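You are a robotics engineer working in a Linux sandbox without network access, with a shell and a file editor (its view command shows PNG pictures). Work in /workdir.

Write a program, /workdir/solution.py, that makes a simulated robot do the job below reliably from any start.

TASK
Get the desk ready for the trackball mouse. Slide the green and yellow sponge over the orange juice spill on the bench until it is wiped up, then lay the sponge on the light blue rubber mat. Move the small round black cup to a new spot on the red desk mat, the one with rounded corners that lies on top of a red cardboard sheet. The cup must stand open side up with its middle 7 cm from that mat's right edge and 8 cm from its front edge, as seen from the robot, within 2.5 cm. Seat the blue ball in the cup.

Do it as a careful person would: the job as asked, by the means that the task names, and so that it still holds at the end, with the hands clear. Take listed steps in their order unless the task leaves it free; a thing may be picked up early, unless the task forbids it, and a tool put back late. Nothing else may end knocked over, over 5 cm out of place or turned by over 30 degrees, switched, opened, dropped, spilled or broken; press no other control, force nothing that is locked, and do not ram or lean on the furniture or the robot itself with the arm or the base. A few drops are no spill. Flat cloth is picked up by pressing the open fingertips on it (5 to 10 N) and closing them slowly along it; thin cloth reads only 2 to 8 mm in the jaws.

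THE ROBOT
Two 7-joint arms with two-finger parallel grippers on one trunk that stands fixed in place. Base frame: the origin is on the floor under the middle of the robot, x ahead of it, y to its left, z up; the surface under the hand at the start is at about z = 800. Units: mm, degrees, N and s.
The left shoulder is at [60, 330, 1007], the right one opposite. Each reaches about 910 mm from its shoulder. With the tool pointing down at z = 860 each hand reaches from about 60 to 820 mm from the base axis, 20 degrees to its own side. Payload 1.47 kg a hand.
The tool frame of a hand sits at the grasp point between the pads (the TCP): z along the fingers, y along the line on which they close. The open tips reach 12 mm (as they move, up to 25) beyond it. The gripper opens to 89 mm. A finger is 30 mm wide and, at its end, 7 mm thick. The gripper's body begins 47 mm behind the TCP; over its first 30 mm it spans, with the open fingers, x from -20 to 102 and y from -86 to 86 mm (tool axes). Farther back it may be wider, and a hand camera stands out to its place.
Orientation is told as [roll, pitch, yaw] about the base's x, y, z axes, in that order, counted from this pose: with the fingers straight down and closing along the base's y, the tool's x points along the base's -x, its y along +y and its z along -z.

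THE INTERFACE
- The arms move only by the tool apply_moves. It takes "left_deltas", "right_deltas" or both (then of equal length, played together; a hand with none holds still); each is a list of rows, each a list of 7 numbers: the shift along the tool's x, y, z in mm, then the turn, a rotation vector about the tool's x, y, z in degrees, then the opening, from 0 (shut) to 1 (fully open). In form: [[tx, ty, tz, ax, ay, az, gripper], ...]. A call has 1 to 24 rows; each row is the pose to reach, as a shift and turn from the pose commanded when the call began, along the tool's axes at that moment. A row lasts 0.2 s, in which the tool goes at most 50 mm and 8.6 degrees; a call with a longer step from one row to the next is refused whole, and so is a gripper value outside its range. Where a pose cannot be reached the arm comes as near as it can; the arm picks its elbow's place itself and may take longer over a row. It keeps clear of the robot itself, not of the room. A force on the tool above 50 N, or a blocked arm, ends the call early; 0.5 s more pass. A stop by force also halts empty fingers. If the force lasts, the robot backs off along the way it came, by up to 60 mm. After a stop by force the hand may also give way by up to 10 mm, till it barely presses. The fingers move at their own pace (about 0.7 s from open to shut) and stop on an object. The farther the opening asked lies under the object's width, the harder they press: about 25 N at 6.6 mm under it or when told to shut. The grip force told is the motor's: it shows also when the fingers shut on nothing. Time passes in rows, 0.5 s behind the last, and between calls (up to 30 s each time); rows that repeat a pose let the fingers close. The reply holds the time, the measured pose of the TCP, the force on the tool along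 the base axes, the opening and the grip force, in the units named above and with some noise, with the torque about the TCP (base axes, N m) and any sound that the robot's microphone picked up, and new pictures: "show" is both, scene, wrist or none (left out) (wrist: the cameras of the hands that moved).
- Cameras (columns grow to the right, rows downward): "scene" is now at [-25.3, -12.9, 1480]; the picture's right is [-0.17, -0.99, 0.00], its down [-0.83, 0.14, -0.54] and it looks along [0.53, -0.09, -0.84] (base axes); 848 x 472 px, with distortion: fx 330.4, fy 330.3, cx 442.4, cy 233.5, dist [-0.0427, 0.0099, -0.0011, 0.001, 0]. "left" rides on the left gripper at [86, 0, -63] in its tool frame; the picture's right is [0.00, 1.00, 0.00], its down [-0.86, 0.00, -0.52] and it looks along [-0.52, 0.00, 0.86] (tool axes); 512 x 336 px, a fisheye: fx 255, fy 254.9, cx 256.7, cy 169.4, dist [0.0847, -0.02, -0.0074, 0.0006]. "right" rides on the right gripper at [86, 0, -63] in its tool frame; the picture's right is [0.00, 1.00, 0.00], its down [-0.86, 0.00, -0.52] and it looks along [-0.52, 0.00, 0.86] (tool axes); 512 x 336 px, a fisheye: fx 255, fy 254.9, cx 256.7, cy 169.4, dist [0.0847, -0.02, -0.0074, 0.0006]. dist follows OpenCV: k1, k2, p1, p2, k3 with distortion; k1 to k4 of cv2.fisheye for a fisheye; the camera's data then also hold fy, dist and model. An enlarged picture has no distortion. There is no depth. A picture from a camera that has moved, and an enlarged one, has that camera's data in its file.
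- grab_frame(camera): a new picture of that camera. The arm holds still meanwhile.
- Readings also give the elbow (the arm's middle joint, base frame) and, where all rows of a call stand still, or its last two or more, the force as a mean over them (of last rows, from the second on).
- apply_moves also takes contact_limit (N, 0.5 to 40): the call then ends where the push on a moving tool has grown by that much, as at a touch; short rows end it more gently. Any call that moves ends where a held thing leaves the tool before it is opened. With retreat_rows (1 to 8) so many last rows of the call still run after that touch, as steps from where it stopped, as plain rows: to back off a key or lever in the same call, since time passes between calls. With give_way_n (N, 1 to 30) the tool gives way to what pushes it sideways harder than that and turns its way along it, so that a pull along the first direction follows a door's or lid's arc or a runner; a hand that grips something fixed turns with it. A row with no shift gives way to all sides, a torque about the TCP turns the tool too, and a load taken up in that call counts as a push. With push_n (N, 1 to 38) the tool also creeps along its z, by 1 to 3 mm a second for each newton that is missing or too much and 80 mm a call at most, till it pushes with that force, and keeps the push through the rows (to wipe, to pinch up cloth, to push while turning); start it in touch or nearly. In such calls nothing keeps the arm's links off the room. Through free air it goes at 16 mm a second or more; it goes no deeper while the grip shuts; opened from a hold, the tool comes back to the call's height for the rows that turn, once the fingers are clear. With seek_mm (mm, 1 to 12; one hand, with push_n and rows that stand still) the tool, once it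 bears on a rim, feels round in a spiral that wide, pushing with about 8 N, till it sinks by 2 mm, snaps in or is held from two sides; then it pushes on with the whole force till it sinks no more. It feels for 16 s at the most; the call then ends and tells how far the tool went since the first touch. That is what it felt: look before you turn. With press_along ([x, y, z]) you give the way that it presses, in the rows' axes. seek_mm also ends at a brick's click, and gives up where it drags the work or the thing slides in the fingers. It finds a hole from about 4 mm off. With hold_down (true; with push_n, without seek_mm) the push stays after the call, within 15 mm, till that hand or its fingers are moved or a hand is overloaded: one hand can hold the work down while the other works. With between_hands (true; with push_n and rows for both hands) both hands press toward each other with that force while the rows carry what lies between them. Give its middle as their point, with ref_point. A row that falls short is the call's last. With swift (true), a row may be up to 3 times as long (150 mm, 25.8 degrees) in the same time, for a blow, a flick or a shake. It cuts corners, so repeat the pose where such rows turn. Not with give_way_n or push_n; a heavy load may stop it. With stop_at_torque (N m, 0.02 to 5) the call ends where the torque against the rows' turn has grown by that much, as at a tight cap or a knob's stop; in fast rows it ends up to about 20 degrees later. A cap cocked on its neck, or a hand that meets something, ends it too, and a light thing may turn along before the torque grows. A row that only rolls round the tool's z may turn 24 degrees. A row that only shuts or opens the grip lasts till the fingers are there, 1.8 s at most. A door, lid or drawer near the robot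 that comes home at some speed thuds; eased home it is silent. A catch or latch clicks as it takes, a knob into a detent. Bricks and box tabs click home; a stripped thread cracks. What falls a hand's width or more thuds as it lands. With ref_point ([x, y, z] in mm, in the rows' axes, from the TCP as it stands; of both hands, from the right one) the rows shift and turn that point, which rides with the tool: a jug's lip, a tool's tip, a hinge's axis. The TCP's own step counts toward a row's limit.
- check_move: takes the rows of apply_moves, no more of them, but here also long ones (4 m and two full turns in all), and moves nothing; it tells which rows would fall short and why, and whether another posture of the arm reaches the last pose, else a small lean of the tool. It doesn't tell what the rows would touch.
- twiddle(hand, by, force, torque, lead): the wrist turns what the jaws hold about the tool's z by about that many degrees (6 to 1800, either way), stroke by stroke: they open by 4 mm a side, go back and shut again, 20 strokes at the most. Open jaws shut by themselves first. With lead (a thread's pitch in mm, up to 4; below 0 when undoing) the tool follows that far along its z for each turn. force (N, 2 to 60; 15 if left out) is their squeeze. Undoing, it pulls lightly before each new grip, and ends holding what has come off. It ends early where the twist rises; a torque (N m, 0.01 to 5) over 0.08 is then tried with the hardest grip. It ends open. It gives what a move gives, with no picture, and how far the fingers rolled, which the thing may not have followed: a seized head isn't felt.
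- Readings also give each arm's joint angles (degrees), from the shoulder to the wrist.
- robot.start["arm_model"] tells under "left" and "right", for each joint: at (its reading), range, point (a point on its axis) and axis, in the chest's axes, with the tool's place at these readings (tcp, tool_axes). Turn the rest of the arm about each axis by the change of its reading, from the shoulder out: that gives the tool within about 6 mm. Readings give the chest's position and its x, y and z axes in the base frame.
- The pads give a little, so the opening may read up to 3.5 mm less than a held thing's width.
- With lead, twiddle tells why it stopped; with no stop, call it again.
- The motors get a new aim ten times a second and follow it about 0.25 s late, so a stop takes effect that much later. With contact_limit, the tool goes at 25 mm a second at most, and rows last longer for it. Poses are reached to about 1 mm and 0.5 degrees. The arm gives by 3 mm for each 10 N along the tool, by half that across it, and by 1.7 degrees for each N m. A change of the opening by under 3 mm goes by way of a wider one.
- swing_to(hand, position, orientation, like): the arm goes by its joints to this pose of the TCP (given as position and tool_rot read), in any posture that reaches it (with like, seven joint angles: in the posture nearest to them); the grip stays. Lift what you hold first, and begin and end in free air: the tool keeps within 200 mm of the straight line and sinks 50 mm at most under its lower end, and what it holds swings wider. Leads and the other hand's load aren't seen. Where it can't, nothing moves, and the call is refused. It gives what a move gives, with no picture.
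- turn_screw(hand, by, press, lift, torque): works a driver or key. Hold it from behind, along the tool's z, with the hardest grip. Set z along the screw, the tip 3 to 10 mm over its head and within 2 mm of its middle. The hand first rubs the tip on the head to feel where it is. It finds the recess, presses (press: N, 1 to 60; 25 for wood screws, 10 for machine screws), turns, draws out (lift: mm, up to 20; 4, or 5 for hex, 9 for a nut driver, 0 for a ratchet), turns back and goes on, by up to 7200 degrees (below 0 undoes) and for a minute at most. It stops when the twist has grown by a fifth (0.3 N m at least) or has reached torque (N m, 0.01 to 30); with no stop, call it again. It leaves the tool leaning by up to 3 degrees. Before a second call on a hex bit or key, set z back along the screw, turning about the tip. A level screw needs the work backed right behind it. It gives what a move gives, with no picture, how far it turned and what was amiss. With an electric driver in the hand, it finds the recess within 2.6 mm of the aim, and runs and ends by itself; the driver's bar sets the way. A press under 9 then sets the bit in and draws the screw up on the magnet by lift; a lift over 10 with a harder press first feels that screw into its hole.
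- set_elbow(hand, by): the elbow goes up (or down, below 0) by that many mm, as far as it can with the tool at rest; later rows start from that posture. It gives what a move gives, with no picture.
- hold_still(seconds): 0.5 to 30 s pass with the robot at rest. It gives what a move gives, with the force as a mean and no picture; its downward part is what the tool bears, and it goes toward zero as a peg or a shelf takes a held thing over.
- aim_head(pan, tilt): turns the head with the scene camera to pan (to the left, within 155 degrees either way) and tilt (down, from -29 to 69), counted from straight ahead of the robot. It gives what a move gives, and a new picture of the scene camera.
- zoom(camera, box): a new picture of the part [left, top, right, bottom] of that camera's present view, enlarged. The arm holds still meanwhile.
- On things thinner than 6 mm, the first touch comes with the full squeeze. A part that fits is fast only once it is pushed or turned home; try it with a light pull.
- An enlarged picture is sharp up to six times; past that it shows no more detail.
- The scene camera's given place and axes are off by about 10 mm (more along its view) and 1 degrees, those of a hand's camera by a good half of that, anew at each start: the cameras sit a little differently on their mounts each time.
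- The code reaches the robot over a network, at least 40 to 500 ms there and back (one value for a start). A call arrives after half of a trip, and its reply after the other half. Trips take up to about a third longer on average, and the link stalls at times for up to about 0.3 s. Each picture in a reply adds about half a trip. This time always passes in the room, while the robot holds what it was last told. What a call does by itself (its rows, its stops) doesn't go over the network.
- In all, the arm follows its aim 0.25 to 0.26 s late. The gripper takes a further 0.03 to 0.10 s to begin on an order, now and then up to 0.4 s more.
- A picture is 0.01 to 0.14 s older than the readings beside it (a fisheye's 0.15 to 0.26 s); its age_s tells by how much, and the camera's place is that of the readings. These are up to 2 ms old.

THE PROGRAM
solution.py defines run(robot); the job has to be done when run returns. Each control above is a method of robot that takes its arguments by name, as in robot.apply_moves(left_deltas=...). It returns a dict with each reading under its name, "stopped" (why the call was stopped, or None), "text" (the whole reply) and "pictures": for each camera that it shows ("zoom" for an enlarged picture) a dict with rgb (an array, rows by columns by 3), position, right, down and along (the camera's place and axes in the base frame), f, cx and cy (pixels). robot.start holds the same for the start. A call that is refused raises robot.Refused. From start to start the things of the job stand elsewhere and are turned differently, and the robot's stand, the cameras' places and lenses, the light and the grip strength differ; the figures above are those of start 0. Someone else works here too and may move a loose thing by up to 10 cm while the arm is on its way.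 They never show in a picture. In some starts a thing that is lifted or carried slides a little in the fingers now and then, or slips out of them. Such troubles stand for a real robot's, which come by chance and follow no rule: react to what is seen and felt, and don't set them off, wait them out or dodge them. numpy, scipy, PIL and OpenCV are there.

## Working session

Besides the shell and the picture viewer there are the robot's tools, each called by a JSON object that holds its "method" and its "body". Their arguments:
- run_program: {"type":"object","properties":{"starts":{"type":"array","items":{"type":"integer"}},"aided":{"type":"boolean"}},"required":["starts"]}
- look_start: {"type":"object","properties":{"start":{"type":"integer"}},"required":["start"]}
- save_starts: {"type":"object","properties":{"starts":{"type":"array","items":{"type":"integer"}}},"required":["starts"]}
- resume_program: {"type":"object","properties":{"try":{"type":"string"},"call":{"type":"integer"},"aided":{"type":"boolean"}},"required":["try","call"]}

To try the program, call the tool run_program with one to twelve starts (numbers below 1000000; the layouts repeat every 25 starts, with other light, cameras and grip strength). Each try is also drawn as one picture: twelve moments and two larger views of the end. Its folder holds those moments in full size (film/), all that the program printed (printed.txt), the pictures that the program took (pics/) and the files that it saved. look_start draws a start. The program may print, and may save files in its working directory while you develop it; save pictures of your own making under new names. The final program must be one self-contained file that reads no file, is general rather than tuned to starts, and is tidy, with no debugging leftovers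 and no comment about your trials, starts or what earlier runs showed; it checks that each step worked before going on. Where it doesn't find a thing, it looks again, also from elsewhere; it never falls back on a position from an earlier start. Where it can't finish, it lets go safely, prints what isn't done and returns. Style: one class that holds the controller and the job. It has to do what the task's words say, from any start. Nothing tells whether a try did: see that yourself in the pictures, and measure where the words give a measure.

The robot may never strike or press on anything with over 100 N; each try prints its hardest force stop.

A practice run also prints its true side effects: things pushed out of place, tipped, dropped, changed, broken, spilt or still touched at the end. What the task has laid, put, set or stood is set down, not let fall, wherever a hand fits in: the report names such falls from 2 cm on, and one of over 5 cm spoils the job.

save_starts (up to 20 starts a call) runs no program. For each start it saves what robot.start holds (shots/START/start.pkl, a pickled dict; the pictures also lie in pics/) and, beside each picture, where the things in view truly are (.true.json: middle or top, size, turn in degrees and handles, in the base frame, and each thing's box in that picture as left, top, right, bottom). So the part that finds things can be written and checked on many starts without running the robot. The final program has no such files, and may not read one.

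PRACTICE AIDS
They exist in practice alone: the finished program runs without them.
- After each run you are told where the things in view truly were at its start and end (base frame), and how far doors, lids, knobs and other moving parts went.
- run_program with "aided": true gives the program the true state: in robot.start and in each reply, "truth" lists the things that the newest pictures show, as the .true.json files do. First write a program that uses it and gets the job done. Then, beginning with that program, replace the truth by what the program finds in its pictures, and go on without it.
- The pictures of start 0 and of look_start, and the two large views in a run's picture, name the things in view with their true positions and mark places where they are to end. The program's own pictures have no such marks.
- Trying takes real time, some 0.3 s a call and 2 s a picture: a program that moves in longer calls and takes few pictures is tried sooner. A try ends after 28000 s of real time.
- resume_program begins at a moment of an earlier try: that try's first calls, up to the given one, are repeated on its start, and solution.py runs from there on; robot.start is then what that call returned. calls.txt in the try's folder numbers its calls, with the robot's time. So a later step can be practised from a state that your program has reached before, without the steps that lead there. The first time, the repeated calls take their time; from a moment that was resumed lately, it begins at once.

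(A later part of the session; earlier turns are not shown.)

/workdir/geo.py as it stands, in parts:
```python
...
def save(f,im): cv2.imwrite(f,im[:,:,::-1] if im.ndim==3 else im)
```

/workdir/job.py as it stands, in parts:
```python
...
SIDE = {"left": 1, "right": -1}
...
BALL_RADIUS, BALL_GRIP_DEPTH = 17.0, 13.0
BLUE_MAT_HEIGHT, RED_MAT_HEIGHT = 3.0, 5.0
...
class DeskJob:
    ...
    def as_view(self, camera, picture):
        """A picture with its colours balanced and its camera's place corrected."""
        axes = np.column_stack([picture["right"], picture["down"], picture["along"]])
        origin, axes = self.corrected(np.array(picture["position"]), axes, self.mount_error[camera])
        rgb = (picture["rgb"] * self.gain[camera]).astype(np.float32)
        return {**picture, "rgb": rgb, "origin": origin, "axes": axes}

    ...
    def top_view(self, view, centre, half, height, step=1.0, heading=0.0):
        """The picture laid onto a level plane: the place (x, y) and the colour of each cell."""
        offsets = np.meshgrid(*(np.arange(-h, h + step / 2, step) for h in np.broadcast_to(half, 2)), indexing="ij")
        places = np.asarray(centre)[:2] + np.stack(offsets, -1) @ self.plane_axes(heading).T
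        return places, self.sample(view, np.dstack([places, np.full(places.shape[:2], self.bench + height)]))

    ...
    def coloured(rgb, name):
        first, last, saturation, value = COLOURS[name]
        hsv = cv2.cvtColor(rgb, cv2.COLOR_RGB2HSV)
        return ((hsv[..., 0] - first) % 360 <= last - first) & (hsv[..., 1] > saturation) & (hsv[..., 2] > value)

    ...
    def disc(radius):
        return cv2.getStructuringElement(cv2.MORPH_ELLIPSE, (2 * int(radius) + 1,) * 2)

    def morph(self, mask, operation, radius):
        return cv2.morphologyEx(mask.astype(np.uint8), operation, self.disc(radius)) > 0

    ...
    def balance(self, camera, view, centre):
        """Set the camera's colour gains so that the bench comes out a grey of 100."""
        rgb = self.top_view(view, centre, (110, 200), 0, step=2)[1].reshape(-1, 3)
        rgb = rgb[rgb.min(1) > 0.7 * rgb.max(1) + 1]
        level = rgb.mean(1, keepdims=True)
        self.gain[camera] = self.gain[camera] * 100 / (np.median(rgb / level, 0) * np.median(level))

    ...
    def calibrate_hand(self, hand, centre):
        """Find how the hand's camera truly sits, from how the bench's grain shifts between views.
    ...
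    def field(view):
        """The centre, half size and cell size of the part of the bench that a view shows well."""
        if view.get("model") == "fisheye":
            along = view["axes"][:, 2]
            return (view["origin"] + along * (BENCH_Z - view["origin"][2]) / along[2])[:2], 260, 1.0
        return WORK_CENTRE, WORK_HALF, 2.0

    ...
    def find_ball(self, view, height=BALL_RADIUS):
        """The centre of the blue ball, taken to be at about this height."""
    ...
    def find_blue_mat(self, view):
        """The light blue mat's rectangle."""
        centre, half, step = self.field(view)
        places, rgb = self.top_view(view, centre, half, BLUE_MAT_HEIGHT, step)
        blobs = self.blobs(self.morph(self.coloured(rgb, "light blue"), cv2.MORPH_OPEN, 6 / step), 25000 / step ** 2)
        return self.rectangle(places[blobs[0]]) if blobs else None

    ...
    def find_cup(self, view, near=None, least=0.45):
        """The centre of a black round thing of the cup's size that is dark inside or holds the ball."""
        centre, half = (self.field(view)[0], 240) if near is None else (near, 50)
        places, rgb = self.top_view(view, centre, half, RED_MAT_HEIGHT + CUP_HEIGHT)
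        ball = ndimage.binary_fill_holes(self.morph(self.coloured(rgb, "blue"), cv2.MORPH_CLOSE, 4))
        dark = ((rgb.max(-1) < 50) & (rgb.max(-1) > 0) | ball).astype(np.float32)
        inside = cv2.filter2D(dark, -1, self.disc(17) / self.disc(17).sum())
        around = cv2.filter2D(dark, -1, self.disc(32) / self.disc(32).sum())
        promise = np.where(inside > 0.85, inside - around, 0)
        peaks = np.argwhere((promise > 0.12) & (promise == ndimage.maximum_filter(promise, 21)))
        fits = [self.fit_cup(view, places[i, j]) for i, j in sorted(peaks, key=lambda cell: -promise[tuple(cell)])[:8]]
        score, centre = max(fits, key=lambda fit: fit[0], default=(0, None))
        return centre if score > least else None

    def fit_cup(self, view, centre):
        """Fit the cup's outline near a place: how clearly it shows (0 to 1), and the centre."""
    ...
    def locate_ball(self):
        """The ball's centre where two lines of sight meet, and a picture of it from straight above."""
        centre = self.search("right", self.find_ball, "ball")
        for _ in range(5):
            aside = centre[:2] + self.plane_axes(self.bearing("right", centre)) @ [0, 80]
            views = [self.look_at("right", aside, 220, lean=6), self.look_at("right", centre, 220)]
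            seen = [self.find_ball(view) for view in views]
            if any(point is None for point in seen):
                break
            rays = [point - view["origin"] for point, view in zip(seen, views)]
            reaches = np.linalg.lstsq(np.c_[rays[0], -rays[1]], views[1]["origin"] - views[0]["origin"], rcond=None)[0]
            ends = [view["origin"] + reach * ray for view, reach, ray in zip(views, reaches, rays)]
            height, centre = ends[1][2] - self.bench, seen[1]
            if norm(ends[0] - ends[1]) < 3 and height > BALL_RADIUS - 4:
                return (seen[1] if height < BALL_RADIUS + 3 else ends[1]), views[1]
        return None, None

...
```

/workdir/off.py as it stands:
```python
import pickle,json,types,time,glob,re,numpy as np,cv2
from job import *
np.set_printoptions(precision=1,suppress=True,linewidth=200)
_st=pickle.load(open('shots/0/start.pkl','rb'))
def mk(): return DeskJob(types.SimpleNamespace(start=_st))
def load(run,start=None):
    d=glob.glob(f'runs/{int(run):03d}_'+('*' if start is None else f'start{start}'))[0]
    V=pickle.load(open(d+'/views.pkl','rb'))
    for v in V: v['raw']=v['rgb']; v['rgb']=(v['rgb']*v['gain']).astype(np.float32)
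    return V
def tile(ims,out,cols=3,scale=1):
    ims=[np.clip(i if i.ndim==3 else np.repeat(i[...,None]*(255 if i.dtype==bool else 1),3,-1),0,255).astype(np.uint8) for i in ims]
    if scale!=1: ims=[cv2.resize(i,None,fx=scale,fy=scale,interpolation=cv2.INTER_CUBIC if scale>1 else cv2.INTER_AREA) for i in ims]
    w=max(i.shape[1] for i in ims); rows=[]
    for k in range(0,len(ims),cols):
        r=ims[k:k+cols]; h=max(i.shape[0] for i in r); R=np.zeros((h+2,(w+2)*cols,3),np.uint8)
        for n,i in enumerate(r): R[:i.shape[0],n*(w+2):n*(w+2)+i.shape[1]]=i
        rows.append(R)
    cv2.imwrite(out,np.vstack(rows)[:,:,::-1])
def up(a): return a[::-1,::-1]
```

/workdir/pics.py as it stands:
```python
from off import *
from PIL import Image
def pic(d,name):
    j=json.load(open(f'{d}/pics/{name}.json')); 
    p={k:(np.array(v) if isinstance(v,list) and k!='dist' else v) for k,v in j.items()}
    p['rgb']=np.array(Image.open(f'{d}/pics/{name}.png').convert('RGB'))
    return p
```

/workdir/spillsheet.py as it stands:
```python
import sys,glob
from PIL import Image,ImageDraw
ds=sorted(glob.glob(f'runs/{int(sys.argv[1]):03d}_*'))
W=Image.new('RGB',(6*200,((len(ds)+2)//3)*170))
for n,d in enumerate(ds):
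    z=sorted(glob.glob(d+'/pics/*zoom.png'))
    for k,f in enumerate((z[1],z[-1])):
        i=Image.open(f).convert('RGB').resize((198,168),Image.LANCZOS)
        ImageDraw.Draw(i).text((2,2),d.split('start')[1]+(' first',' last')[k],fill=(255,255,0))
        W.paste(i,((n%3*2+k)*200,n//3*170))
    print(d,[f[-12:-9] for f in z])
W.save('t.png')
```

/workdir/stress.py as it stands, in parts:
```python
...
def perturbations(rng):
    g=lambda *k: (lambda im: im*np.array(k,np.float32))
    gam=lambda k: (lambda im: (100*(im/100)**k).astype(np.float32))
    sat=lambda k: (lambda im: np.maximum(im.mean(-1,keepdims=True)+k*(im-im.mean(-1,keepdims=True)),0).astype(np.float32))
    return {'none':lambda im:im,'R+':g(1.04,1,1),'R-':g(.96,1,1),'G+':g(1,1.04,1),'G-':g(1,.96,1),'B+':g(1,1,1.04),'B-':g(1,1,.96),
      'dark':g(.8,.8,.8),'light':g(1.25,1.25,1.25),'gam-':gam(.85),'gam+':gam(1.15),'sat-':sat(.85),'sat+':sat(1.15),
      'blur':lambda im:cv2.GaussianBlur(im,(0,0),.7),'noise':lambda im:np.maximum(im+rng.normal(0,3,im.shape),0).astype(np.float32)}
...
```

```bash
cd /workdir && python3 spillsheet.py 14 >/dev/null && cp t.png spill14.png && python3 - <<'E'
import glob
from PIL import Image,ImageDraw
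ds=sorted(glob.glob('runs/014_*'))
W=Image.new('RGB',(2*640,6*170))
for n,d in enumerate(ds):
    i=Image.open(sorted(glob.glob(d+'/film/*.png'))[-1]).convert('RGB')
    i=i.crop((170,150,640,275)).resize((638,168),Image.LANCZOS)
    ImageDraw.Draw(i).text((2,2),d.split('start')[1],fill=(255,255,0)); W.paste(i,(n%2*640,n//2*170))
W.save('end14.png')
E
for d in runs/014_*; do echo $d $(cmp $d/solution.py solution.py && echo same) $(cat $d/printed.txt) $(ls $d/pics/*right.png | wc -l) $(ls $d/pics/*left.png | wc -l); done; grep -nE 'open\(|pickle|truth|import ' solution.py; awk 'length>120' solution.py | wc -l
```

```text
runs/014_start301775 same All done. 21 6
runs/014_start318426 same All done. 21 6
runs/014_start322953 same All done. 21 6
runs/014_start337104 same All done. 21 6
runs/014_start349680 same All done. 21 6
runs/014_start356231 same All done. 21 6
runs/014_start361857 same All done. 21 6
runs/014_start378408 same All done. 23 6
runs/014_start385934 same All done. 21 6
runs/014_start392560 same All done. 21 6
runs/014_start407186 same All done. 21 6
runs/014_start419723 same All done. 21 6
11:import itertools
13:import cv2
14:import numpy as np
15:from numpy.linalg import norm
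16:from scipy import ndimage
17:from scipy.optimize import least_squares
18:from scipy.spatial.transform import Rotation
0
```

View /workdir/spill14.png

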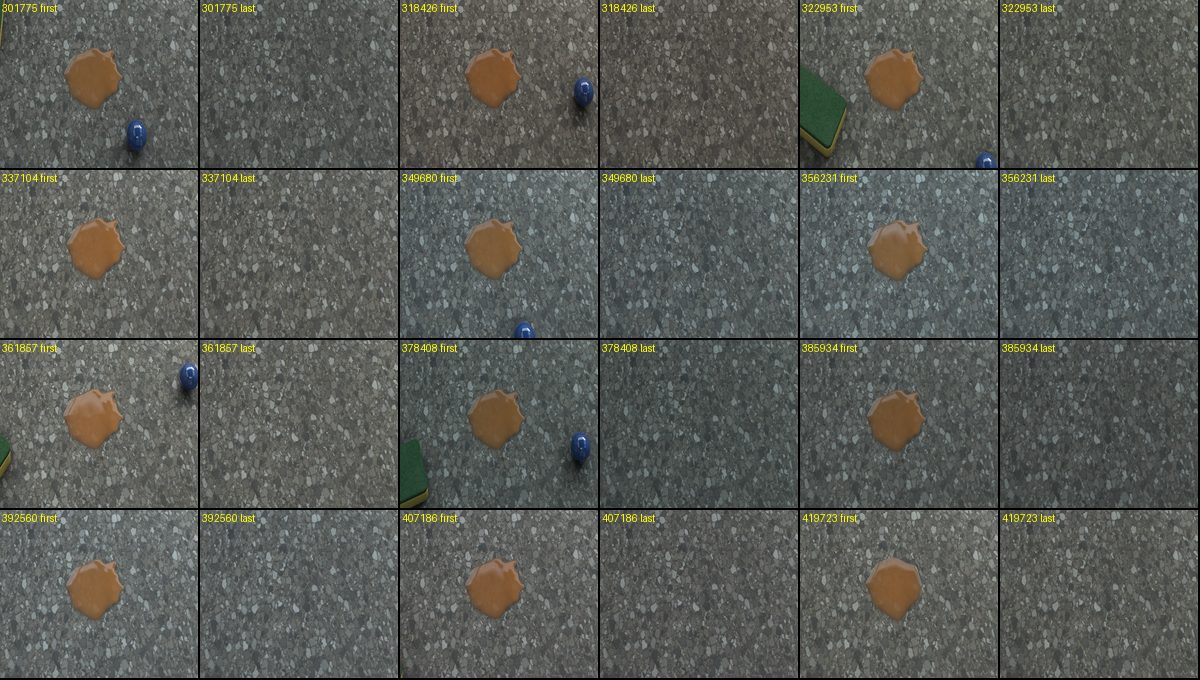

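View /workdir/end14.png

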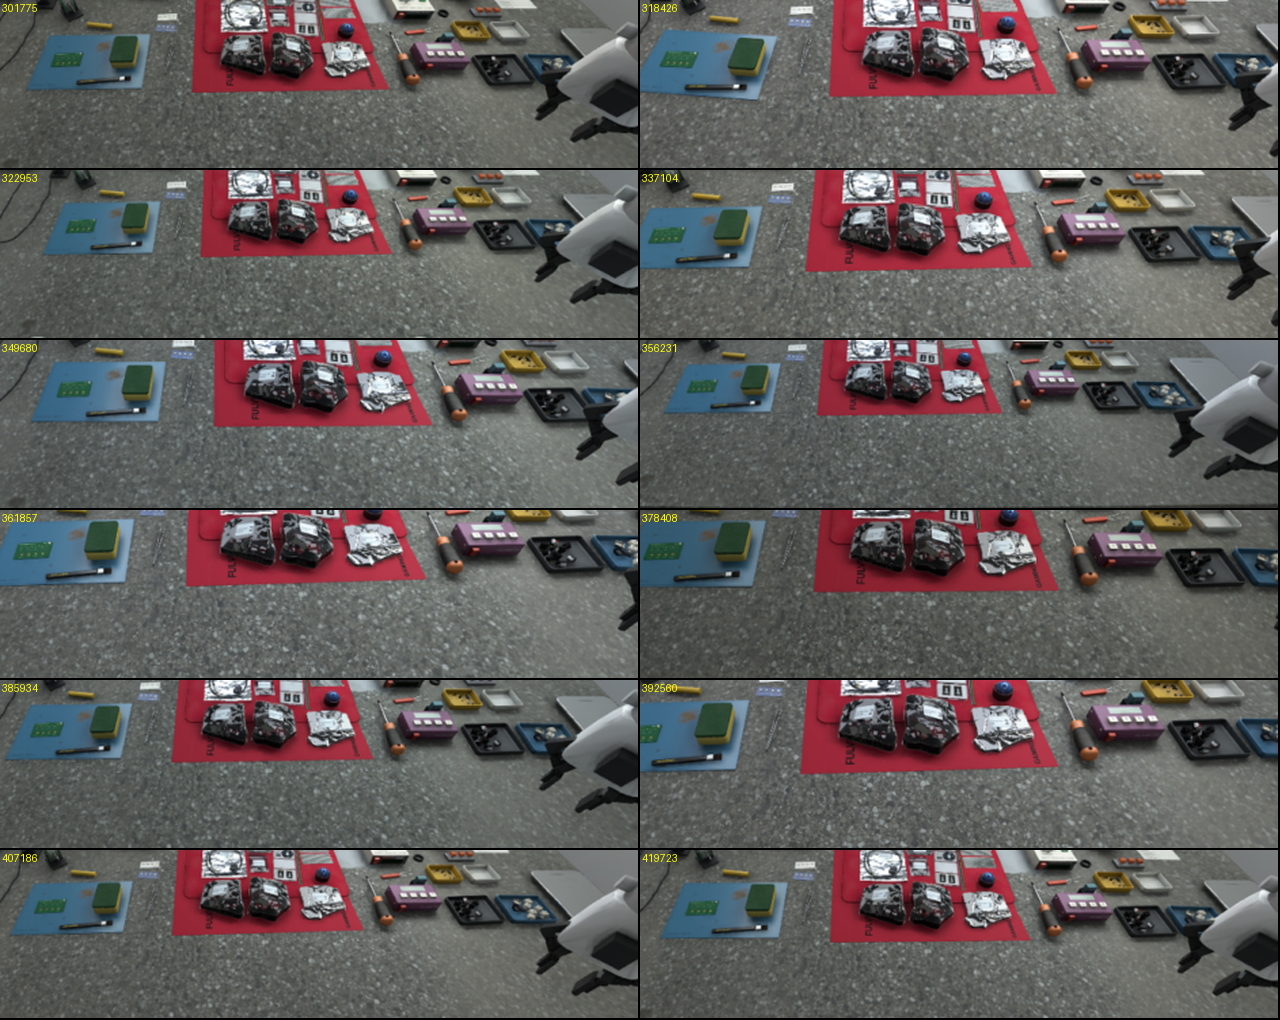

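```bash
cd /workdir && python3 - <<'E'
from pics import *
import os
ims=[]
for d in sorted(glob.glob('runs/014_*')):
    n=sorted(f[:-4] for f in os.listdir(d+'/pics') if f.endswith('.png'))
    k=[i for i,f in enumerate(n) if 'zoom' in f][0]
    j=mk(); j.balance('scene',j.as_view('scene',pic(d,n[k])),(390,0))
    sc=[f for f in n[k:] if 'scene' in f]
    B=[j.find_ball(j.as_view('scene',pic(d,f))) for f in sc]
    b0=next(b for b in B if b is not None)
    print(d[5:],'ball shift per scene picture:',[None if b is None else round(float(norm(b-b0))) for b in B])
    if d.endswith(('378408','392560','322953')):
        v=j.as_view('scene',pic(d,sc[0])); m=j.find_blue_mat(v)
        ims+=[up(j.top_view(j.as_view('scene',pic(d,f)),m[0],(120,170),3,1.0)[1])*1.2 for f in (sc[0],sc[-1])]
tile(ims[0::2]+ims[1::2],'t.png',3)
for s in ('378408','385934'):
    d='runs/014_start'+s
    print(s,[(f[:3],np.round(pic(d,f[:-4])['position']).astype(int).tolist()) for f in sorted(os.listdir(d+'/pics')) if f.endswith('right.png')][5:])
E
```

```text
014_start301775 ball shift per scene picture: [0, 0, 0, 0, 0, 0, 0, 0, 0, 0, 0, 0, 0, 0, None, None, None, None]
014_start318426 ball shift per scene picture: [0, 0, 0, 0, 0, 0, 0, 0, 0, 0, 0, 0, 0, 0, None, None, None, None]
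014_start322953 ball shift per scene picture: [0, 0, 0, 0, 0, 0, 0, 0, 0, 0, 0, 0, 0, 0, None, None, None, None]
014_start337104 ball shift per scene picture: [0, 0, 0, 0, 0, 0, 0, 0, 0, 0, 0, 0, 0, 0, None, None, None, None]
014_start349680 ball shift per scene picture: [0, 0, 0, 0, 0, 0, 0, 0, 0, 0, 0, 0, 0, 0, None, None, None, None]
014_start356231 ball shift per scene picture: [0, 0, 0, 0, 0, 0, 0, 0, 0, 0, 0, 0, 0, 0, None, None, None, None]
014_start361857 ball shift per scene picture: [0, 0, 0, 0, 0, 0, 0, 0, 0, 0, 0, 0, 0, 0, None, None, None, 317]
014_start378408 ball shift per scene picture: [0, 0, 0, 0, 0, 0, 0, 0, 0, 0, 0, 0, 0, 0, 447, 448, 448, 447]
014_start385934 ball shift per scene picture: [0, 0, 0, 0, 0, 0, 0, 0, 0, 0, 0, 0, 0, 0, None, None, None, None]
014_start392560 ball shift per scene picture: [0, 0, 0, 0, 0, 0, 0, 0, 0, 0, 0, 0, 0, 0, 488, 487, 487, None]
014_start407186 ball shift per scene picture: [0, 0, 0, 0, 0, 0, 0, 0, 0, 0, 0, 0, 0, 0, None, None, None, None]
014_start419723 ball shift per scene picture: [0, 0, 0, 0, 0, 0, 0, 0, 0, 0, 0, 0, 0, 371, 371, None, None]
378408 [('084', [544, -327, 1060]), ('086', [732, -192, 1038]), ('089', [724, -130, 1038]), ('093', [780, -135, 927]), ('108', [724, -327, 1039]), ('110', [724, -328, 1038]), ('111', [724, -328, 1039]), ('115', [348, -86, 1001]), ('117', [363, -198, 1013]), ('122', [388, -186, 932]), ('129', [720, -326, 931]), ('137', [725, -327, 1037]), ('138', [725, -327, 1037]), ('145', [724, -329, 1038]), ('147', [724, -328, 1039]), ('149', [733, -191, 1036]), ('151', [722, -328, 1038]), ('152', [722, -328, 1038])]
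385934 [('084', [547, -324, 1062]), ('087', [736, -187, 1036]), ('089', [725, -128, 1037]), ('093', [781, -134, 926]), ('108', [727, -324, 1038]), ('110', [727, -324, 1038]), ('111', [727, -324, 1038]), ('115', [484, -294, 997]), ('117', [419, -391, 1014]), ('122', [461, -398, 932]), ('128', [721, -325, 929]), ('135', [726, -325, 1038]), ('136', [726, -325, 1038]), ('143', [726, -324, 1037]), ('145', [725, -324, 1037]), ('146', [725, -324, 1037])]
```

View /workdir/t.png

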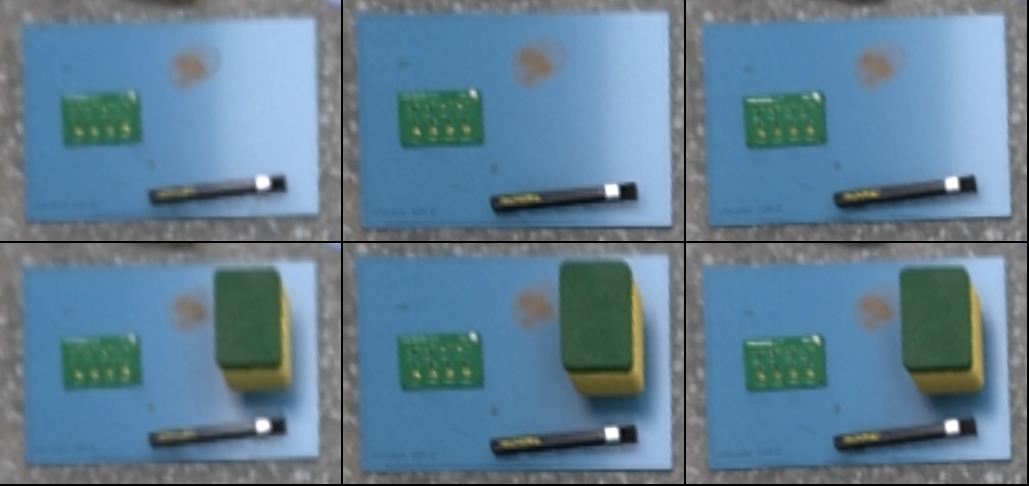

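```bash
cd /workdir && cat > seated.py <<'E'
from pics import *
import os,sys
ims=[]; 
for d in sorted(glob.glob('runs/01[234]_*')):
    if d.endswith('44127'): continue
    R=sorted(f[:-4] for f in os.listdir(d+'/pics') if f.endswith('right.png'))
    j=mk(); j.balance('right',j.as_view('right',pic(d,R[1])),(390,-190)); s=''
    for f in R[16:]:
        v=j.as_view('right',pic(d,f)); fits=[]; orig=j.fit_cup
        def g(a,b):
            r=orig(a,b); fits.append(r); return r
        j.fit_cup=g; c=j.find_cup(v); j.fit_cup=orig
        best=max(fits,key=lambda r:r[0]) if fits else (0,None)
        c2=None if c is None else j.find_cup(v,c,.62)
        s+=f" {f[:3]}:{best[0]:.2f}{'' if c2 is not None else ' MISS'+str(best[1])}"
        if d.endswith('378408') and f[:3] in('145','147','149','151'):
            p,rgb=j.top_view(v,(694,-326),50,27,.4); ims.append(up(rgb)*1.6)
            p,rgb=j.top_view(v,(694,-326),50,27,1.0)
            ball = ndimage.binary_fill_holes(j.morph(j.coloured(rgb, "blue"), cv2.MORPH_CLOSE, 4)); dark=(rgb.max(-1)<50)|ball
            ins=cv2.filter2D(dark.astype(np.float32),-1,j.disc(17)/j.disc(17).sum()); s+=f"(in {ins.max():.2f})"
            ims.append(cv2.resize(up(dark*120+ball*120).astype(np.uint8),(251,251),interpolation=cv2.INTER_NEAREST))
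    print(d[5:],s)
tile(ims[0::2]+ims[1::2],'t.png',4)
E
python3 seated.py
```

```text
012_start104658  137:0.97 138:0.96 145:0.97 147:0.97 148:0.97
012_start118734  138:0.98 139:0.98 146:0.98 148:0.99 149:0.99
012_start125060  137:0.98 138:0.98 145:0.99 147:0.99 148:0.99
012_start139911  133:0.97 134:0.93 141:0.95 143:0.96 144:0.95
012_start20350  140:0.97 141:0.98 148:0.97 150:0.97 151:0.97
012_start31876  142:0.99 143:0.99 150:0.98 152:0.98 153:0.98
012_start58203  127:0.94 132:0.29 MISS[-24.3 -21.9] 134:0.27 MISS[ 112.4 -374.9] 139:0.30 MISS[  98.6 -249. ] 146:0.99 156:0.96 157:0.98 164:0.98 166:0.97 167:0.97
012_start67429  138:0.72 139:0.72 146:0.71 148:0.71 149:0.71
012_start73555  137:0.99 138:0.99 145:0.99 147:0.98 148:0.98
012_start86981  138:0.86 139:0.91 146:0.92 148:0.84 149:0.86
012_start91232  137:0.97 138:0.97 145:0.97 147:0.98 148:0.97
013_start150012  136:0.92 137:0.92 145:0.91 147:0.92 148:0.92
013_start163438  139:0.91 140:0.92 147:0.95 149:0.92 150:0.92
013_start171289  136:0.88 137:0.91 144:0.93 146:0.92 147:0.91
013_start185640  134:0.82 135:0.82 142:0.81 144:0.82 145:0.82
013_start192716  136:0.97 137:0.97 144:0.97 146:0.96 147:0.96
013_start204867  140:0.79 142:0.80 149:0.79 151:0.80 152:0.81
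013_start218343  142:0.96 143:0.96 150:0.96 152:0.97 153:0.97
013_start226594  135:0.87 136:0.85 143:0.84 145:0.85 146:0.86
013_start239070  137:0.62 138:0.36 MISS[ 595.8 -337.9] 145:0.58 MISS[ 687.4 -318.5] 147:0.63 148:0.62 MISS[ 687.4 -318.4]
013_start247821  137:0.93 138:0.91 145:0.92 147:0.90 148:0.90
013_start251947  135:0.61 MISS[ 695.5 -329.1] 136:0.60 MISS[ 695.  -329.4] 143:0.60 MISS[ 694.8 -329.4] 145:0.61 MISS[ 695.4 -329.1] 146:0.61 MISS[ 694.9 -329.1]
013_start264052  137:0.75 138:0.75 145:0.75 147:0.74 148:0.75
014_start301775  138:0.70 139:0.69 146:0.66 148:0.72 149:0.69
014_start318426  138:0.98 139:0.97 146:0.96 148:0.97 149:0.97
014_start322953  141:0.57 MISS[ 686.7 -375.9] 142:0.56 MISS[ 686.9 -375.9] 149:0.56 MISS[ 686.1 -375.3] 151:0.56 MISS[ 686.2 -375.8] 152:0.56 MISS[ 684.  -375.4]
014_start337104  139:0.92 140:0.93 147:0.91 149:0.92 150:0.92
014_start349680  137:0.97 138:0.98 145:0.97 147:0.96 148:0.97
014_start356231  135:0.91 136:0.89 144:0.92 146:0.90 147:0.91
014_start361857  139:0.97 140:0.97 147:0.97 149:0.96 150:0.97
014_start378408  137:0.98 138:0.98 145:0.98(in 0.95) 147:0.98(in 0.94) 149:0.53 MISS[ 701.2 -314.2](in 0.89) 151:0.98(in 0.95) 152:0.98
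014_start385934  135:0.97 136:0.97 143:0.96 145:0.95 146:0.95
014_start392560  138:0.97 139:0.98 146:0.97 148:0.97 149:0.97
014_start407186  134:0.96 135:0.96 142:0.96 144:0.95 145:0.95
014_start419723  137:0.91 138:0.91 145:0.92 147:0.91 148:0.91
```

View /workdir/t.png

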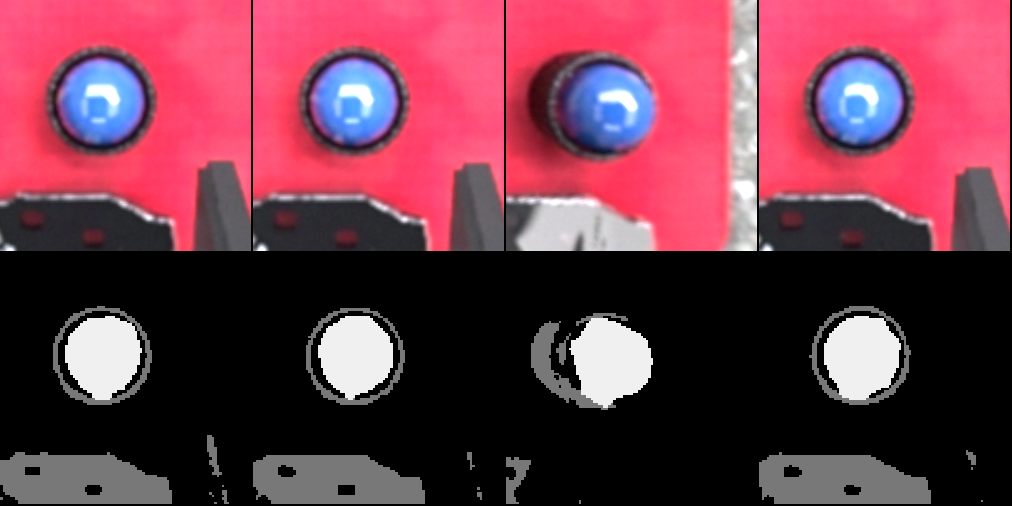

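```bash
cd /workdir && cat > seated2.py <<'E'
from pics import *
import os,sys
from concurrent.futures import ProcessPoolExecutor
cv2.setNumThreads(1)
def calibrated(d):
    j=mk(); H=[]
    for hand,side in SIDE.items():
        R=sorted(f[:-4] for f in os.listdir(d+'/pics') if f.endswith(hand+'.png'))
        it=iter([j.as_view(hand,pic(d,f)) for f in R[1:5]]); j.look_at=lambda *a:next(it)
        H.append(j.calibrate_hand(hand,np.array((390,side*190)))[1])
    j.bench=np.mean(H); return j,R
def one(d):
    j,R=calibrated(d); s=''; V=[]
    for f in R[16:]:
        v=j.as_view('right',pic(d,f)); V.append((f,v))
        c=j.find_cup(v); c2=None if c is None else j.find_cup(v,c,.62)
        s+=f" {f[:3]}:"+('none' if c is None else f"{j.fit_cup(v,c)[0]:.2f}"+('' if c2 is not None else ' MISS2 '+str(c)))
    return d,s,j.bench,V
if __name__=='__main__':
    with ProcessPoolExecutor(2) as ex: O=list(ex.map(one,sorted(glob.glob('runs/01[34]_*'))))
    pickle.dump(O,open('tmp/seated.pkl','wb'))
    for d,s,b,_ in O: print(d[5:],round(b,1),s)
    d='runs/012_start58203'
    print([(f[:3],np.round(pic(d,f[:-4])['position']).astype(int).tolist()) for f in sorted(os.listdir(d+'/pics')) if f.endswith('right.png')][5:])
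E
python3 seated2.py
```

```text
013_start150012 799.1  136:0.97 137:0.97 145:0.97 147:0.96 148:0.96
013_start163438 799.2  139:0.90 140:0.90 147:0.94 149:0.92 150:0.91
013_start171289 799.7  136:0.96 137:0.96 144:0.98 146:0.97 147:0.96
013_start185640 799.2  134:0.93 135:0.93 142:0.92 144:0.93 145:0.93
013_start192716 800.5  136:0.95 137:0.95 144:0.97 146:0.94 147:0.94
013_start204867 799.5  140:0.90 142:0.91 149:0.90 151:0.92 152:0.92
013_start218343 799.4  142:0.92 143:0.93 150:0.93 152:0.93 153:0.93
013_start226594 799.4  135:0.91 136:0.91 143:0.90 145:0.90 146:0.91
013_start239070 799.2  137:0.95 138:0.93 145:0.93 147:0.94 148:0.94
013_start247821 799.5  137:0.93 138:0.91 145:0.92 147:0.90 148:0.90
013_start251947 799.0  135:0.97 136:0.95 143:0.96 145:0.97 146:0.96
013_start264052 799.8  137:0.89 138:0.90 145:0.89 147:0.88 148:0.88
014_start301775 799.4  138:0.98 139:0.97 146:0.95 148:0.96 149:0.96
014_start318426 800.5  138:0.97 139:0.96 146:0.96 148:0.96 149:0.96
014_start322953 799.2  141:0.94 142:0.93 149:0.95 151:0.93 152:0.95
014_start337104 799.3  139:0.95 140:0.95 147:0.94 149:0.94 150:0.93
014_start349680 799.9  137:0.98 138:0.99 145:0.98 147:0.97 148:0.97
014_start356231 799.6  135:0.90 136:0.88 144:0.91 146:0.89 147:0.90
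014_start361857 800.2  139:0.93 140:0.94 147:0.94 149:0.94 150:0.95
014_start378408 799.8  137:0.97 138:0.98 145:0.98 147:none 149:0.53 MISS2 [ 693.3 -325.7] 151:0.98 152:0.97
014_start385934 799.3  135:0.97 136:0.96 143:0.96 145:0.95 146:0.95
014_start392560 799.1  138:0.97 139:0.97 146:0.96 148:0.96 149:0.96
014_start407186 799.4  134:0.97 135:0.96 142:0.97 144:0.97 145:0.95
014_start419723 799.1  137:0.90 138:0.90 145:0.90 147:0.89 148:0.89
[('084', [551, -369, 1061]), ('086', [734, -244, 1040]), ('089', [725, -178, 1037]), ('094', [784, -188, 924]), ('108', [723, -380, 1038]), ('110', [723, -384, 1038]), ('111', [723, -383, 1038]), ('116', [277, -119, 996]), ('118', [328, -225, 998]), ('123', [335, -225, 925]), ('126', [721, -386, 1036]), ('127', [721, -386, 1036]), ('132', [276, -120, 998]), ('134', [328, -225, 996]), ('139', [335, -226, 925]), ('146', [717, -386, 933]), ('156', [722, -382, 1037]), ('157', [722, -382, 1036]), ('164', [723, -386, 1037]), ('166', [723, -383, 1037]), ('167', [723, -383, 1037])]
```

```bash
cd /workdir && cat > seated3.py <<'E'
from seated2 import *
ims=[]
d='runs/014_start378408'; j,R=calibrated(d)
for f in ('145_right','147_right'):
    v=j.as_view('right',pic(d,f)); c=j.field(v)[0]
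    p,rgb=j.top_view(v,c,50,27)
    blue=j.coloured(rgb,'blue'); ball = ndimage.binary_fill_holes(j.morph(blue, cv2.MORPH_CLOSE, 4)); dark=(rgb.max(-1)<50)|ball
    ins=cv2.filter2D(dark.astype(np.float32),-1,j.disc(17)/j.disc(17).sum()); print(f,'inside',ins.max())
    ims+=[cv2.resize(up(rgb)*1.6,(251,251)),cv2.resize(up(dark*80+ball*80+blue*80).astype(np.uint8),(251,251),interpolation=cv2.INTER_NEAREST)]
d='runs/012_start58203'; j,R=calibrated(d)
for f in ('116_right','118_right','123_right','132_right','134_right','139_right'):
    v=j.as_view('right',pic(d,f)); b=j.find_ball(v); print(f,b)
    if f[:3]=='118': b0=b
    if f[:3] in('123','139'):
        p,rgb=j.top_view(v,b0[:2],40,17,.32); ims+=[up(rgb)*1.6,up(j.coloured(rgb,'blue'))]
tile(ims,'t.png',4)
E
python3 seated3.py
```

```text
145_right inside 0.95961744
147_right inside 0.94261426
116_right [ 239.6 -262.2  815.4]
118_right [ 236.9 -258.2  815.4]
123_right [ 238.1 -257.8  815.4]
132_right [ 239.1 -262.7  815.4]
134_right [ 237.5 -258.2  815.4]
139_right [ 237.6 -259.6  815.4]
```

View /workdir/t.png

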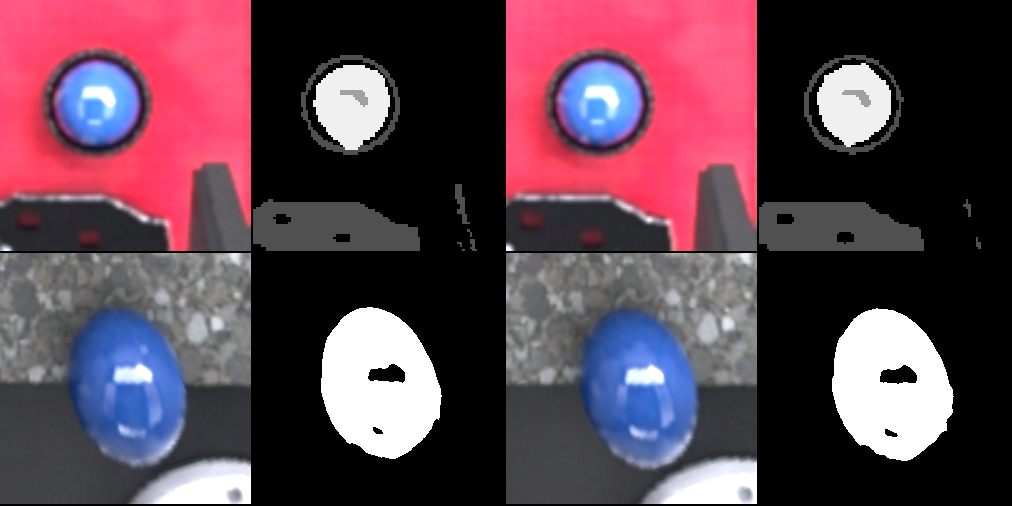

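```bash
cd /workdir && cat > seated4.py <<'E'
from seated2 import *
d='runs/014_start378408'; j,R=calibrated(d)
for f in ('145_right','147_right'):
    v=j.as_view('right',pic(d,f)); orig=j.fit_cup
    def g(a,b):
        r=orig(a,b); print('  ',f,b,r); return r
    j.fit_cup=g; j.find_cup(v); j.fit_cup=orig
d='runs/012_start58203'
L=open(d+'/calls.txt').read().splitlines(); print(' | '.join(L[88:130]))
E
python3 seated4.py
```

```text
   145_right [ 693.3 -329.9] (np.float32(0.9776838), array([ 694.3, -326.4]))
   145_right [ 693.3 -328.9] (np.float32(0.9776838), array([ 694.3, -326.4]))
   145_right [ 644.3 -566.9] (np.float32(0.23483011), array([ 643.8, -563.4]))
   145_right [ 562.3 -137.9] (np.float32(0.29016006), array([ 571.8, -152.4]))
   145_right [ 632.3 -336.9] (np.float32(0.3555082), array([ 620.8, -335.9]))
   145_right [ 599.3 -340.9] (np.float32(0.39909014), array([ 594.8, -339.9]))
   145_right [ 585.3 -386.9] (np.float32(0.31471047), array([ 568.8, -393.4]))
   147_right [ 644.  -567.3] (np.float32(0.20867461), array([ 643.5, -571.8]))
   147_right [ 563.  -137.3] (np.float32(0.30928034), array([ 569. , -137.3]))
   147_right [ 600.  -340.3] (np.float32(0.44754326), array([ 594.5, -340.3]))
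   147_right [ 630.  -338.3] (np.float32(0.3168593), array([ 618.5, -341.8]))
89 148.8 s apply_moves | 90 148.9 s grab_frame | 91 149.2 s grab_frame | 92 151.9 s swing_to | 93 152.0 s grab_frame | 94 155.8 s apply_moves | 95 155.9 s grab_frame | 96 157.6 s apply_moves | 97 157.7 s grab_frame | 98 158.9 s apply_moves | 99 160.3 s apply_moves | 100 161.3 s apply_moves | 101 161.4 s grab_frame | 102 163.3 s apply_moves | 103 166.5 s apply_moves | 104 166.6 s grab_frame | 105 166.9 s grab_frame | 106 168.9 s swing_to | 107 169.1 s grab_frame | 108 172.9 s apply_moves | 109 173.0 s grab_frame | 110 174.7 s apply_moves | 111 174.8 s grab_frame | 112 176.0 s apply_moves | 113 177.4 s apply_moves | 114 178.3 s apply_moves | 115 178.4 s grab_frame | 116 181.9 s apply_moves | 117 183.7 s apply_moves | 118 185.3 s apply_moves | 119 190.7 s apply_moves | 120 192.7 s apply_moves | 121 192.9 s grab_frame | 122 194.8 s apply_moves | 123 195.6 s apply_moves | 124 196.4 s apply_moves | 125 198.5 s apply_moves | 126 199.7 s apply_moves | 127 200.7 s apply_moves | 128 201.7 s apply_moves | 129 203.3 s apply_moves | 130 203.5 s grab_frame
```

```bash
cd /workdir && cat > seated5.py <<'E'
from seated2 import *
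O=pickle.load(open('tmp/seated.pkl','rb')); j=mk(); A=[]
for d,s,b,V in O:
    j.bench=b
    for f,v in V:
        if f.startswith('149') and d.endswith('378408'): continue
        c=j.fit_cup(v,j.field(v)[0])[1]; p,rgb=j.top_view(v,c,40,27); r=[]
        for grow in (0,2,3):
            ball=ndimage.binary_fill_holes(j.morph(j.coloured(rgb,'blue'),cv2.MORPH_CLOSE,4))
            if grow: ball=j.morph(ball,cv2.MORPH_DILATE,grow)
            dark=((rgb.max(-1)<50)&(rgb.max(-1)>0)|ball).astype(np.float32)
            r.append(cv2.filter2D(dark,-1,j.disc(17)/j.disc(17).sum())[34:47,34:47].max())
        A.append(r)
print('inside, grown by 0/2/3 mm: min, 10%, median (x100)\n',np.percentile(A,(0,10,50),0)*100)
d='runs/012_start58203'; j,R=calibrated(d)
for fs in (('116','118','123'),('132','134','139')):
    views=[j.as_view('right',pic(d,f+'_right')) for f in fs]; seen=[j.find_ball(v) for v in views[:2]]
    rays=[p-v['origin'] for p,v in zip(seen,views)]
    re_=np.linalg.lstsq(np.c_[rays[0],-rays[1]],views[1]['origin']-views[0]['origin'],rcond=None)[0]
    ends=[v['origin']+r*ray for v,r,ray in zip(views,re_,rays)]
    h=ends[1][2]-j.bench; c=seen[1] if h<20 else ends[1]
    print(fs,'bench',j.bench,'height',h,'gap',norm(ends[0]-ends[1]),'centre',c,'hover',j.find_ball(views[2],c[2]-j.bench))
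# the same figures on all recent tries
for d in sorted(glob.glob('runs/01[34]_*')):
    j,R=calibrated(d); P=[(f,j.as_view('right',pic(d,f))) for f in R[5:]]
    k=[i for i,(f,v) in enumerate(P) if v['origin'][2]<950][1]; views=[v for _,v in P[k-2:k+1]]
    seen=[j.find_ball(v) for v in views[:2]]; rays=[p-v['origin'] for p,v in zip(seen,views)]
    re_=np.linalg.lstsq(np.c_[rays[0],-rays[1]],views[1]['origin']-views[0]['origin'],rcond=None)[0]
    ends=[v['origin']+r*ray for v,r,ray in zip(views,re_,rays)]; h=ends[1][2]-j.bench; c=seen[1] if h<20 else ends[1]
    print(f"{d[14:]} h{h:.1f} gap{norm(ends[0]-ends[1]):.1f} hover{norm(j.find_ball(views[2],c[2]-j.bench)-c):.1f}",end=' | ')
E
python3 seated5.py
```

```text
inside, grown by 0/2/3 mm: min, 10%, median (x100)
 [[ 85.1  98.7  99.8]
 [ 88.4  99.3 100. ]
 [ 90.8  99.9 100. ]]
('116', '118', '123') bench 798.3617002241101 height 24.12185557409805 gap 0.6051099843736663 centre [ 240.7 -257.   822.5] hover [ 244.8 -255.7  822.5]
('132', '134', '139') bench 798.3617002241101 height 23.78064222613648 gap 0.46880717208195627 centre [ 241.1 -257.   822.1] hover [ 244.  -257.7  822.1]
150012 h18.7 gap0.4 hover0.6 | 163438 h14.6 gap0.3 hover0.6 | 171289 h18.0 gap0.1 hover0.3 | 185640 h14.5 gap1.5 hover1.0 | 192716 h17.7 gap2.4 hover1.1 | 204867 h16.3 gap0.2 hover0.6 | 218343 h15.4 gap0.8 hover0.7 | 226594 h16.4 gap0.4 hover0.1 | 239070 h18.0 gap0.6 hover0.3 | 247821 h15.2 gap0.3 hover0.8 | 251947 h18.6 gap0.1 hover0.4 | 264052 h13.8 gap0.5 hover1.2 | 301775 h20.2 gap1.0 hover0.9 | 318426 h17.0 gap1.1 hover0.6 | 322953 h16.8 gap0.9 hover0.7 | 337104 h15.7 gap0.3 hover0.1 | 349680 h17.6 gap0.5 hover1.3 | 356231 h14.7 gap0.9 hover1.0 | 361857 h15.3 gap1.0 hover0.7 | 378408 h16.5 gap0.2 hover0.5 | 385934 h16.1 gap0.6 hover0.0 |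 392560 h18.1 gap0.7 hover1.3 | 407186 h18.1 gap1.7 hover0.3 | 419723 h16.1 gap0.6 hover0.5 | 
```

```bash
cd /workdir && cp job.py job_run14.py && python3 - <<'E'
s=open('job.py').read()
def rep(old,new):
    global s
    assert s.count(old)==1,old
    s=s.replace(old,new)
rep('''        dark = ((rgb.max(-1) < 50) & (rgb.max(-1) > 0) | ball).astype(np.float32)
''','''        ball = self.morph(ball, cv2.MORPH_DILATE, 2)  # its edge mirrors what is around it
        dark = ((rgb.max(-1) < 50) & (rgb.max(-1) > 0) | ball).astype(np.float32)
''')
rep('''        """The ball's centre where two lines of sight meet, and a picture of it from straight above."""
''','''        """The ball's centre, and a picture of it from straight above.

        Where two lines of sight meet tells whether it lies still, and whether it lies on top of something.
        """
''')
rep('''            if norm(ends[0] - ends[1]) < 3 and height > BALL_RADIUS - 4:
                return (seen[1] if height < BALL_RADIUS + 3 else ends[1]), views[1]
''','''            on_mat = self.coloured(self.top_view(views[1], centre, 30, BALL_RADIUS)[1], "red").mean() > 0.25
            resting = np.clip(height, BALL_RADIUS, BALL_RADIUS + RED_MAT_HEIGHT * on_mat)
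            if norm(ends[0] - ends[1]) < 5 and height > resting - 9:
                return (self.find_ball(views[1], resting) if height < resting + 9 else ends[1]), views[1]
''')
open('job.py','w').write(s)
E
awk 'length>120' job.py; grep -vE 'find_|grab' runs/009_start1031/log.txt | cut -c1-150 | sed -n '12,62p'
```

```text
94 v17 wet_places -> [] 
94 v17 wipe_spill -> True 
95 v19 free_spot -> ([651.6,303.2],0.90) room=26.00
put_down v20
   104 move left [652.2,303.6,820.,1.3,0.2] -> False at [651.6,303.9,836.6,1.3,0.2] F[-0.2, -1.0, 1.0] w46.5 g7.8 stopped in row 10 (left hand): the f
   106 grip left 76.50 -> None at [652.3,304.1,836.,1.3,0.2] F[0.0, 0.1, -0.1] w76.7 g0.0 
108 v20 lay_sponge -> False 
110 v22 lay_sponge -> True 
119 v26 roomy_heading -> 0.81 
   121 grip right 56.00 -> None at [718.,-143.9,945.2,15.8,23.9] F[1.2, 0.2, 0.7] w56.0 g0.0 
   127 move right [742.2,-136.5,839.8,0.8,4.] -> True at [742.,-136.4,839.9,0.7,4.1] F[-0.1, -0.8, 0.4] w56.0 g0.1 
   128 grip right 50.00 -> None at [742.,-136.5,839.8,0.7,4.1] F[0.2, 0.6, 0.4] w50.0 g0.0 
   129 move right [742.1,-136.5,832.2,0.8,4.] -> True at [742.4,-136.7,832.1,0.7,4.1] F[-0.6, -0.3, -0.8] w50.0 g0.0 
   130 grip right 35.00 -> None at [742.5,-136.7,832.4,0.7,4.1] F[0.4, 0.1, 0.3] w43.8 g25.9 
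130 v27 pick_cup -> True 
put_down v28
   138 move right [741.7,-326.,820.,0.7,4.2] -> False at [741.9,-325.7,832.3,0.7,4.1] F[0.2, 0.6, 0.8] w43.8 g25.5 stopped in row 9 (right hand): the 
   139 grip right 55.80 -> None at [741.9,-325.7,832.3,0.7,4.1] F[0.1, -0.2, -0.3] w55.8 g0.0 
142 v28 move_cup -> False 
143 v29 move_cup -> True 
144 v30 move_cup -> True 
153 v34 locate_ball -> ([437.8,-438.4,817.],view) triangle=([437.7,-438.4,816.4],[437.7,-438.3,816.4])
153 v34 roomy_heading -> -16.00 
   154 grip right 56.00 -> None at [412.2,-431.1,926.4,-15.9,23.9] F[-1.1, 0.2, 0.2] w55.8 g0.2 
   160 move right [437.8,-438.4,831.8,-16.,0.] -> True at [438.5,-438.3,833.7,-16.,0.1] F[-0.2, 0.4, 0.3] w55.8 g0.0 
   162 grip right 25.00 -> None at [438.4,-438.3,833.6,-16.,0.1] F[-0.3, -0.6, -0.5] w33.6 g20.3 
162 v35 pick_ball -> [437.8,-438.4,817.] 
162 v36 held_ball -> [-0.6,0.2,16.6] held=None
170 v37 held_ball -> [-0.6,0.,15.2] held=[-5.8,1.3,19.9]
   174 move right [743.9,-324.8,853.3,0.4,0.1] -> True at [745.,-323.9,853.4,0.3,0.] F[0.1, 0.2, 0.1] w33.6 g20.4 
   175 grip right 45.60 -> None at [744.7,-323.8,854.1,0.3,0.] F[0.1, -0.7, 0.1] w45.1 g0.1 
177 v39 seat_ball -> False 
179 v40 move_cup -> True 
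179 v41 seat_ball -> True 
179 v43 wet_places -> [] 
179 v43 wipe_spill -> True 
179 v45 lay_sponge -> True 
181 v46 move_cup -> True 
182 v47 move_cup -> True 
182 v48 seat_ball -> True 
{'scene': '[-4.1,-1.4,-6.2,-0.4,1.3,0.2]', 'left': '[2.2,-0.9,-2.6,0.4,-0.3,0.3]', 'right': '[-1.8,-0.8,-2.7,-0.1,-0.2,0.2]'}
```

```bash
cd /workdir && cat > seated6.py <<'E'
from seated2 import *
from stress import perturbations
def one(d):
    j,R=calibrated(d); P=[(f,j.as_view('right',pic(d,f))) for f in R[5:]]; PT=perturbations(np.random.default_rng(0))
    k=[i for i,(f,v) in enumerate(P) if v['origin'][2]<950][1]; views=[v for _,v in P[k-2:k+1]]
    j.search=lambda *a:j.find_ball(views[1]); it=itertools.cycle(views[:2]); j.look_at=lambda *a,**k:next(it)
    c,_=j.locate_ball(); hover=norm(j.find_ball(views[2],c[2]-j.bench)-c)
    v=P[-1][1]; res=[]
    for pn,p in PT.items():
        w={**v,'rgb':p(v['rgb'])}; g=j.find_cup(w); g=None if g is None else j.find_cup(w,g,.62); b=j.find_ball(w,26)
        res.append((pn,None if g is None else 'noball' if b is None else float(norm(b[:2]-g))))
    lone=j.find_cup(views[1]); lone=None if lone is None else j.find_cup(views[1],lone,.62)
    return d[5:],c[2]-j.bench,hover,res,lone
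if __name__=='__main__':
    with ProcessPoolExecutor(2) as ex: O=list(ex.map(one,sorted(glob.glob('runs/01[34]_*'))+['runs/012_start58203']))
    print('height',[round(float(o[1]),1) for o in O]); print('hover',[round(float(o[2]),1) for o in O])
    print('seated: bad',[(o[0],r) for o in O for r in o[3] if not isinstance(r[1],float)],'worst offset',max(r[1] for o in O for r in o[3] if isinstance(r[1],float)))
    print('lone ball taken for cup',[(o[0],o[4]) for o in O if o[4] is not None])
E
python3 seated6.py
```

```text
height [17.0, 17.0, 17.0, 17.0, 17.0, 17.0, 17.0, 17.0, 17.0, 17.0, 17.0, 17.0, 17.0, 17.0, 17.0, 17.0, 17.0, 17.0, 17.0, 17.0, 17.0, 17.0, 17.0, 17.0, 17.0]
hover [0.6, 0.6, 0.3, 1.0, 1.1, 0.6, 0.7, 0.1, 0.3, 0.8, 0.4, 1.2, 0.4, 0.6, 0.7, 0.1, 1.3, 1.0, 0.7, 0.5, 0.0, 1.3, 0.3, 0.5, 1.3]
seated: bad [] worst offset 1.6810692573106605
lone ball taken for cup []
```

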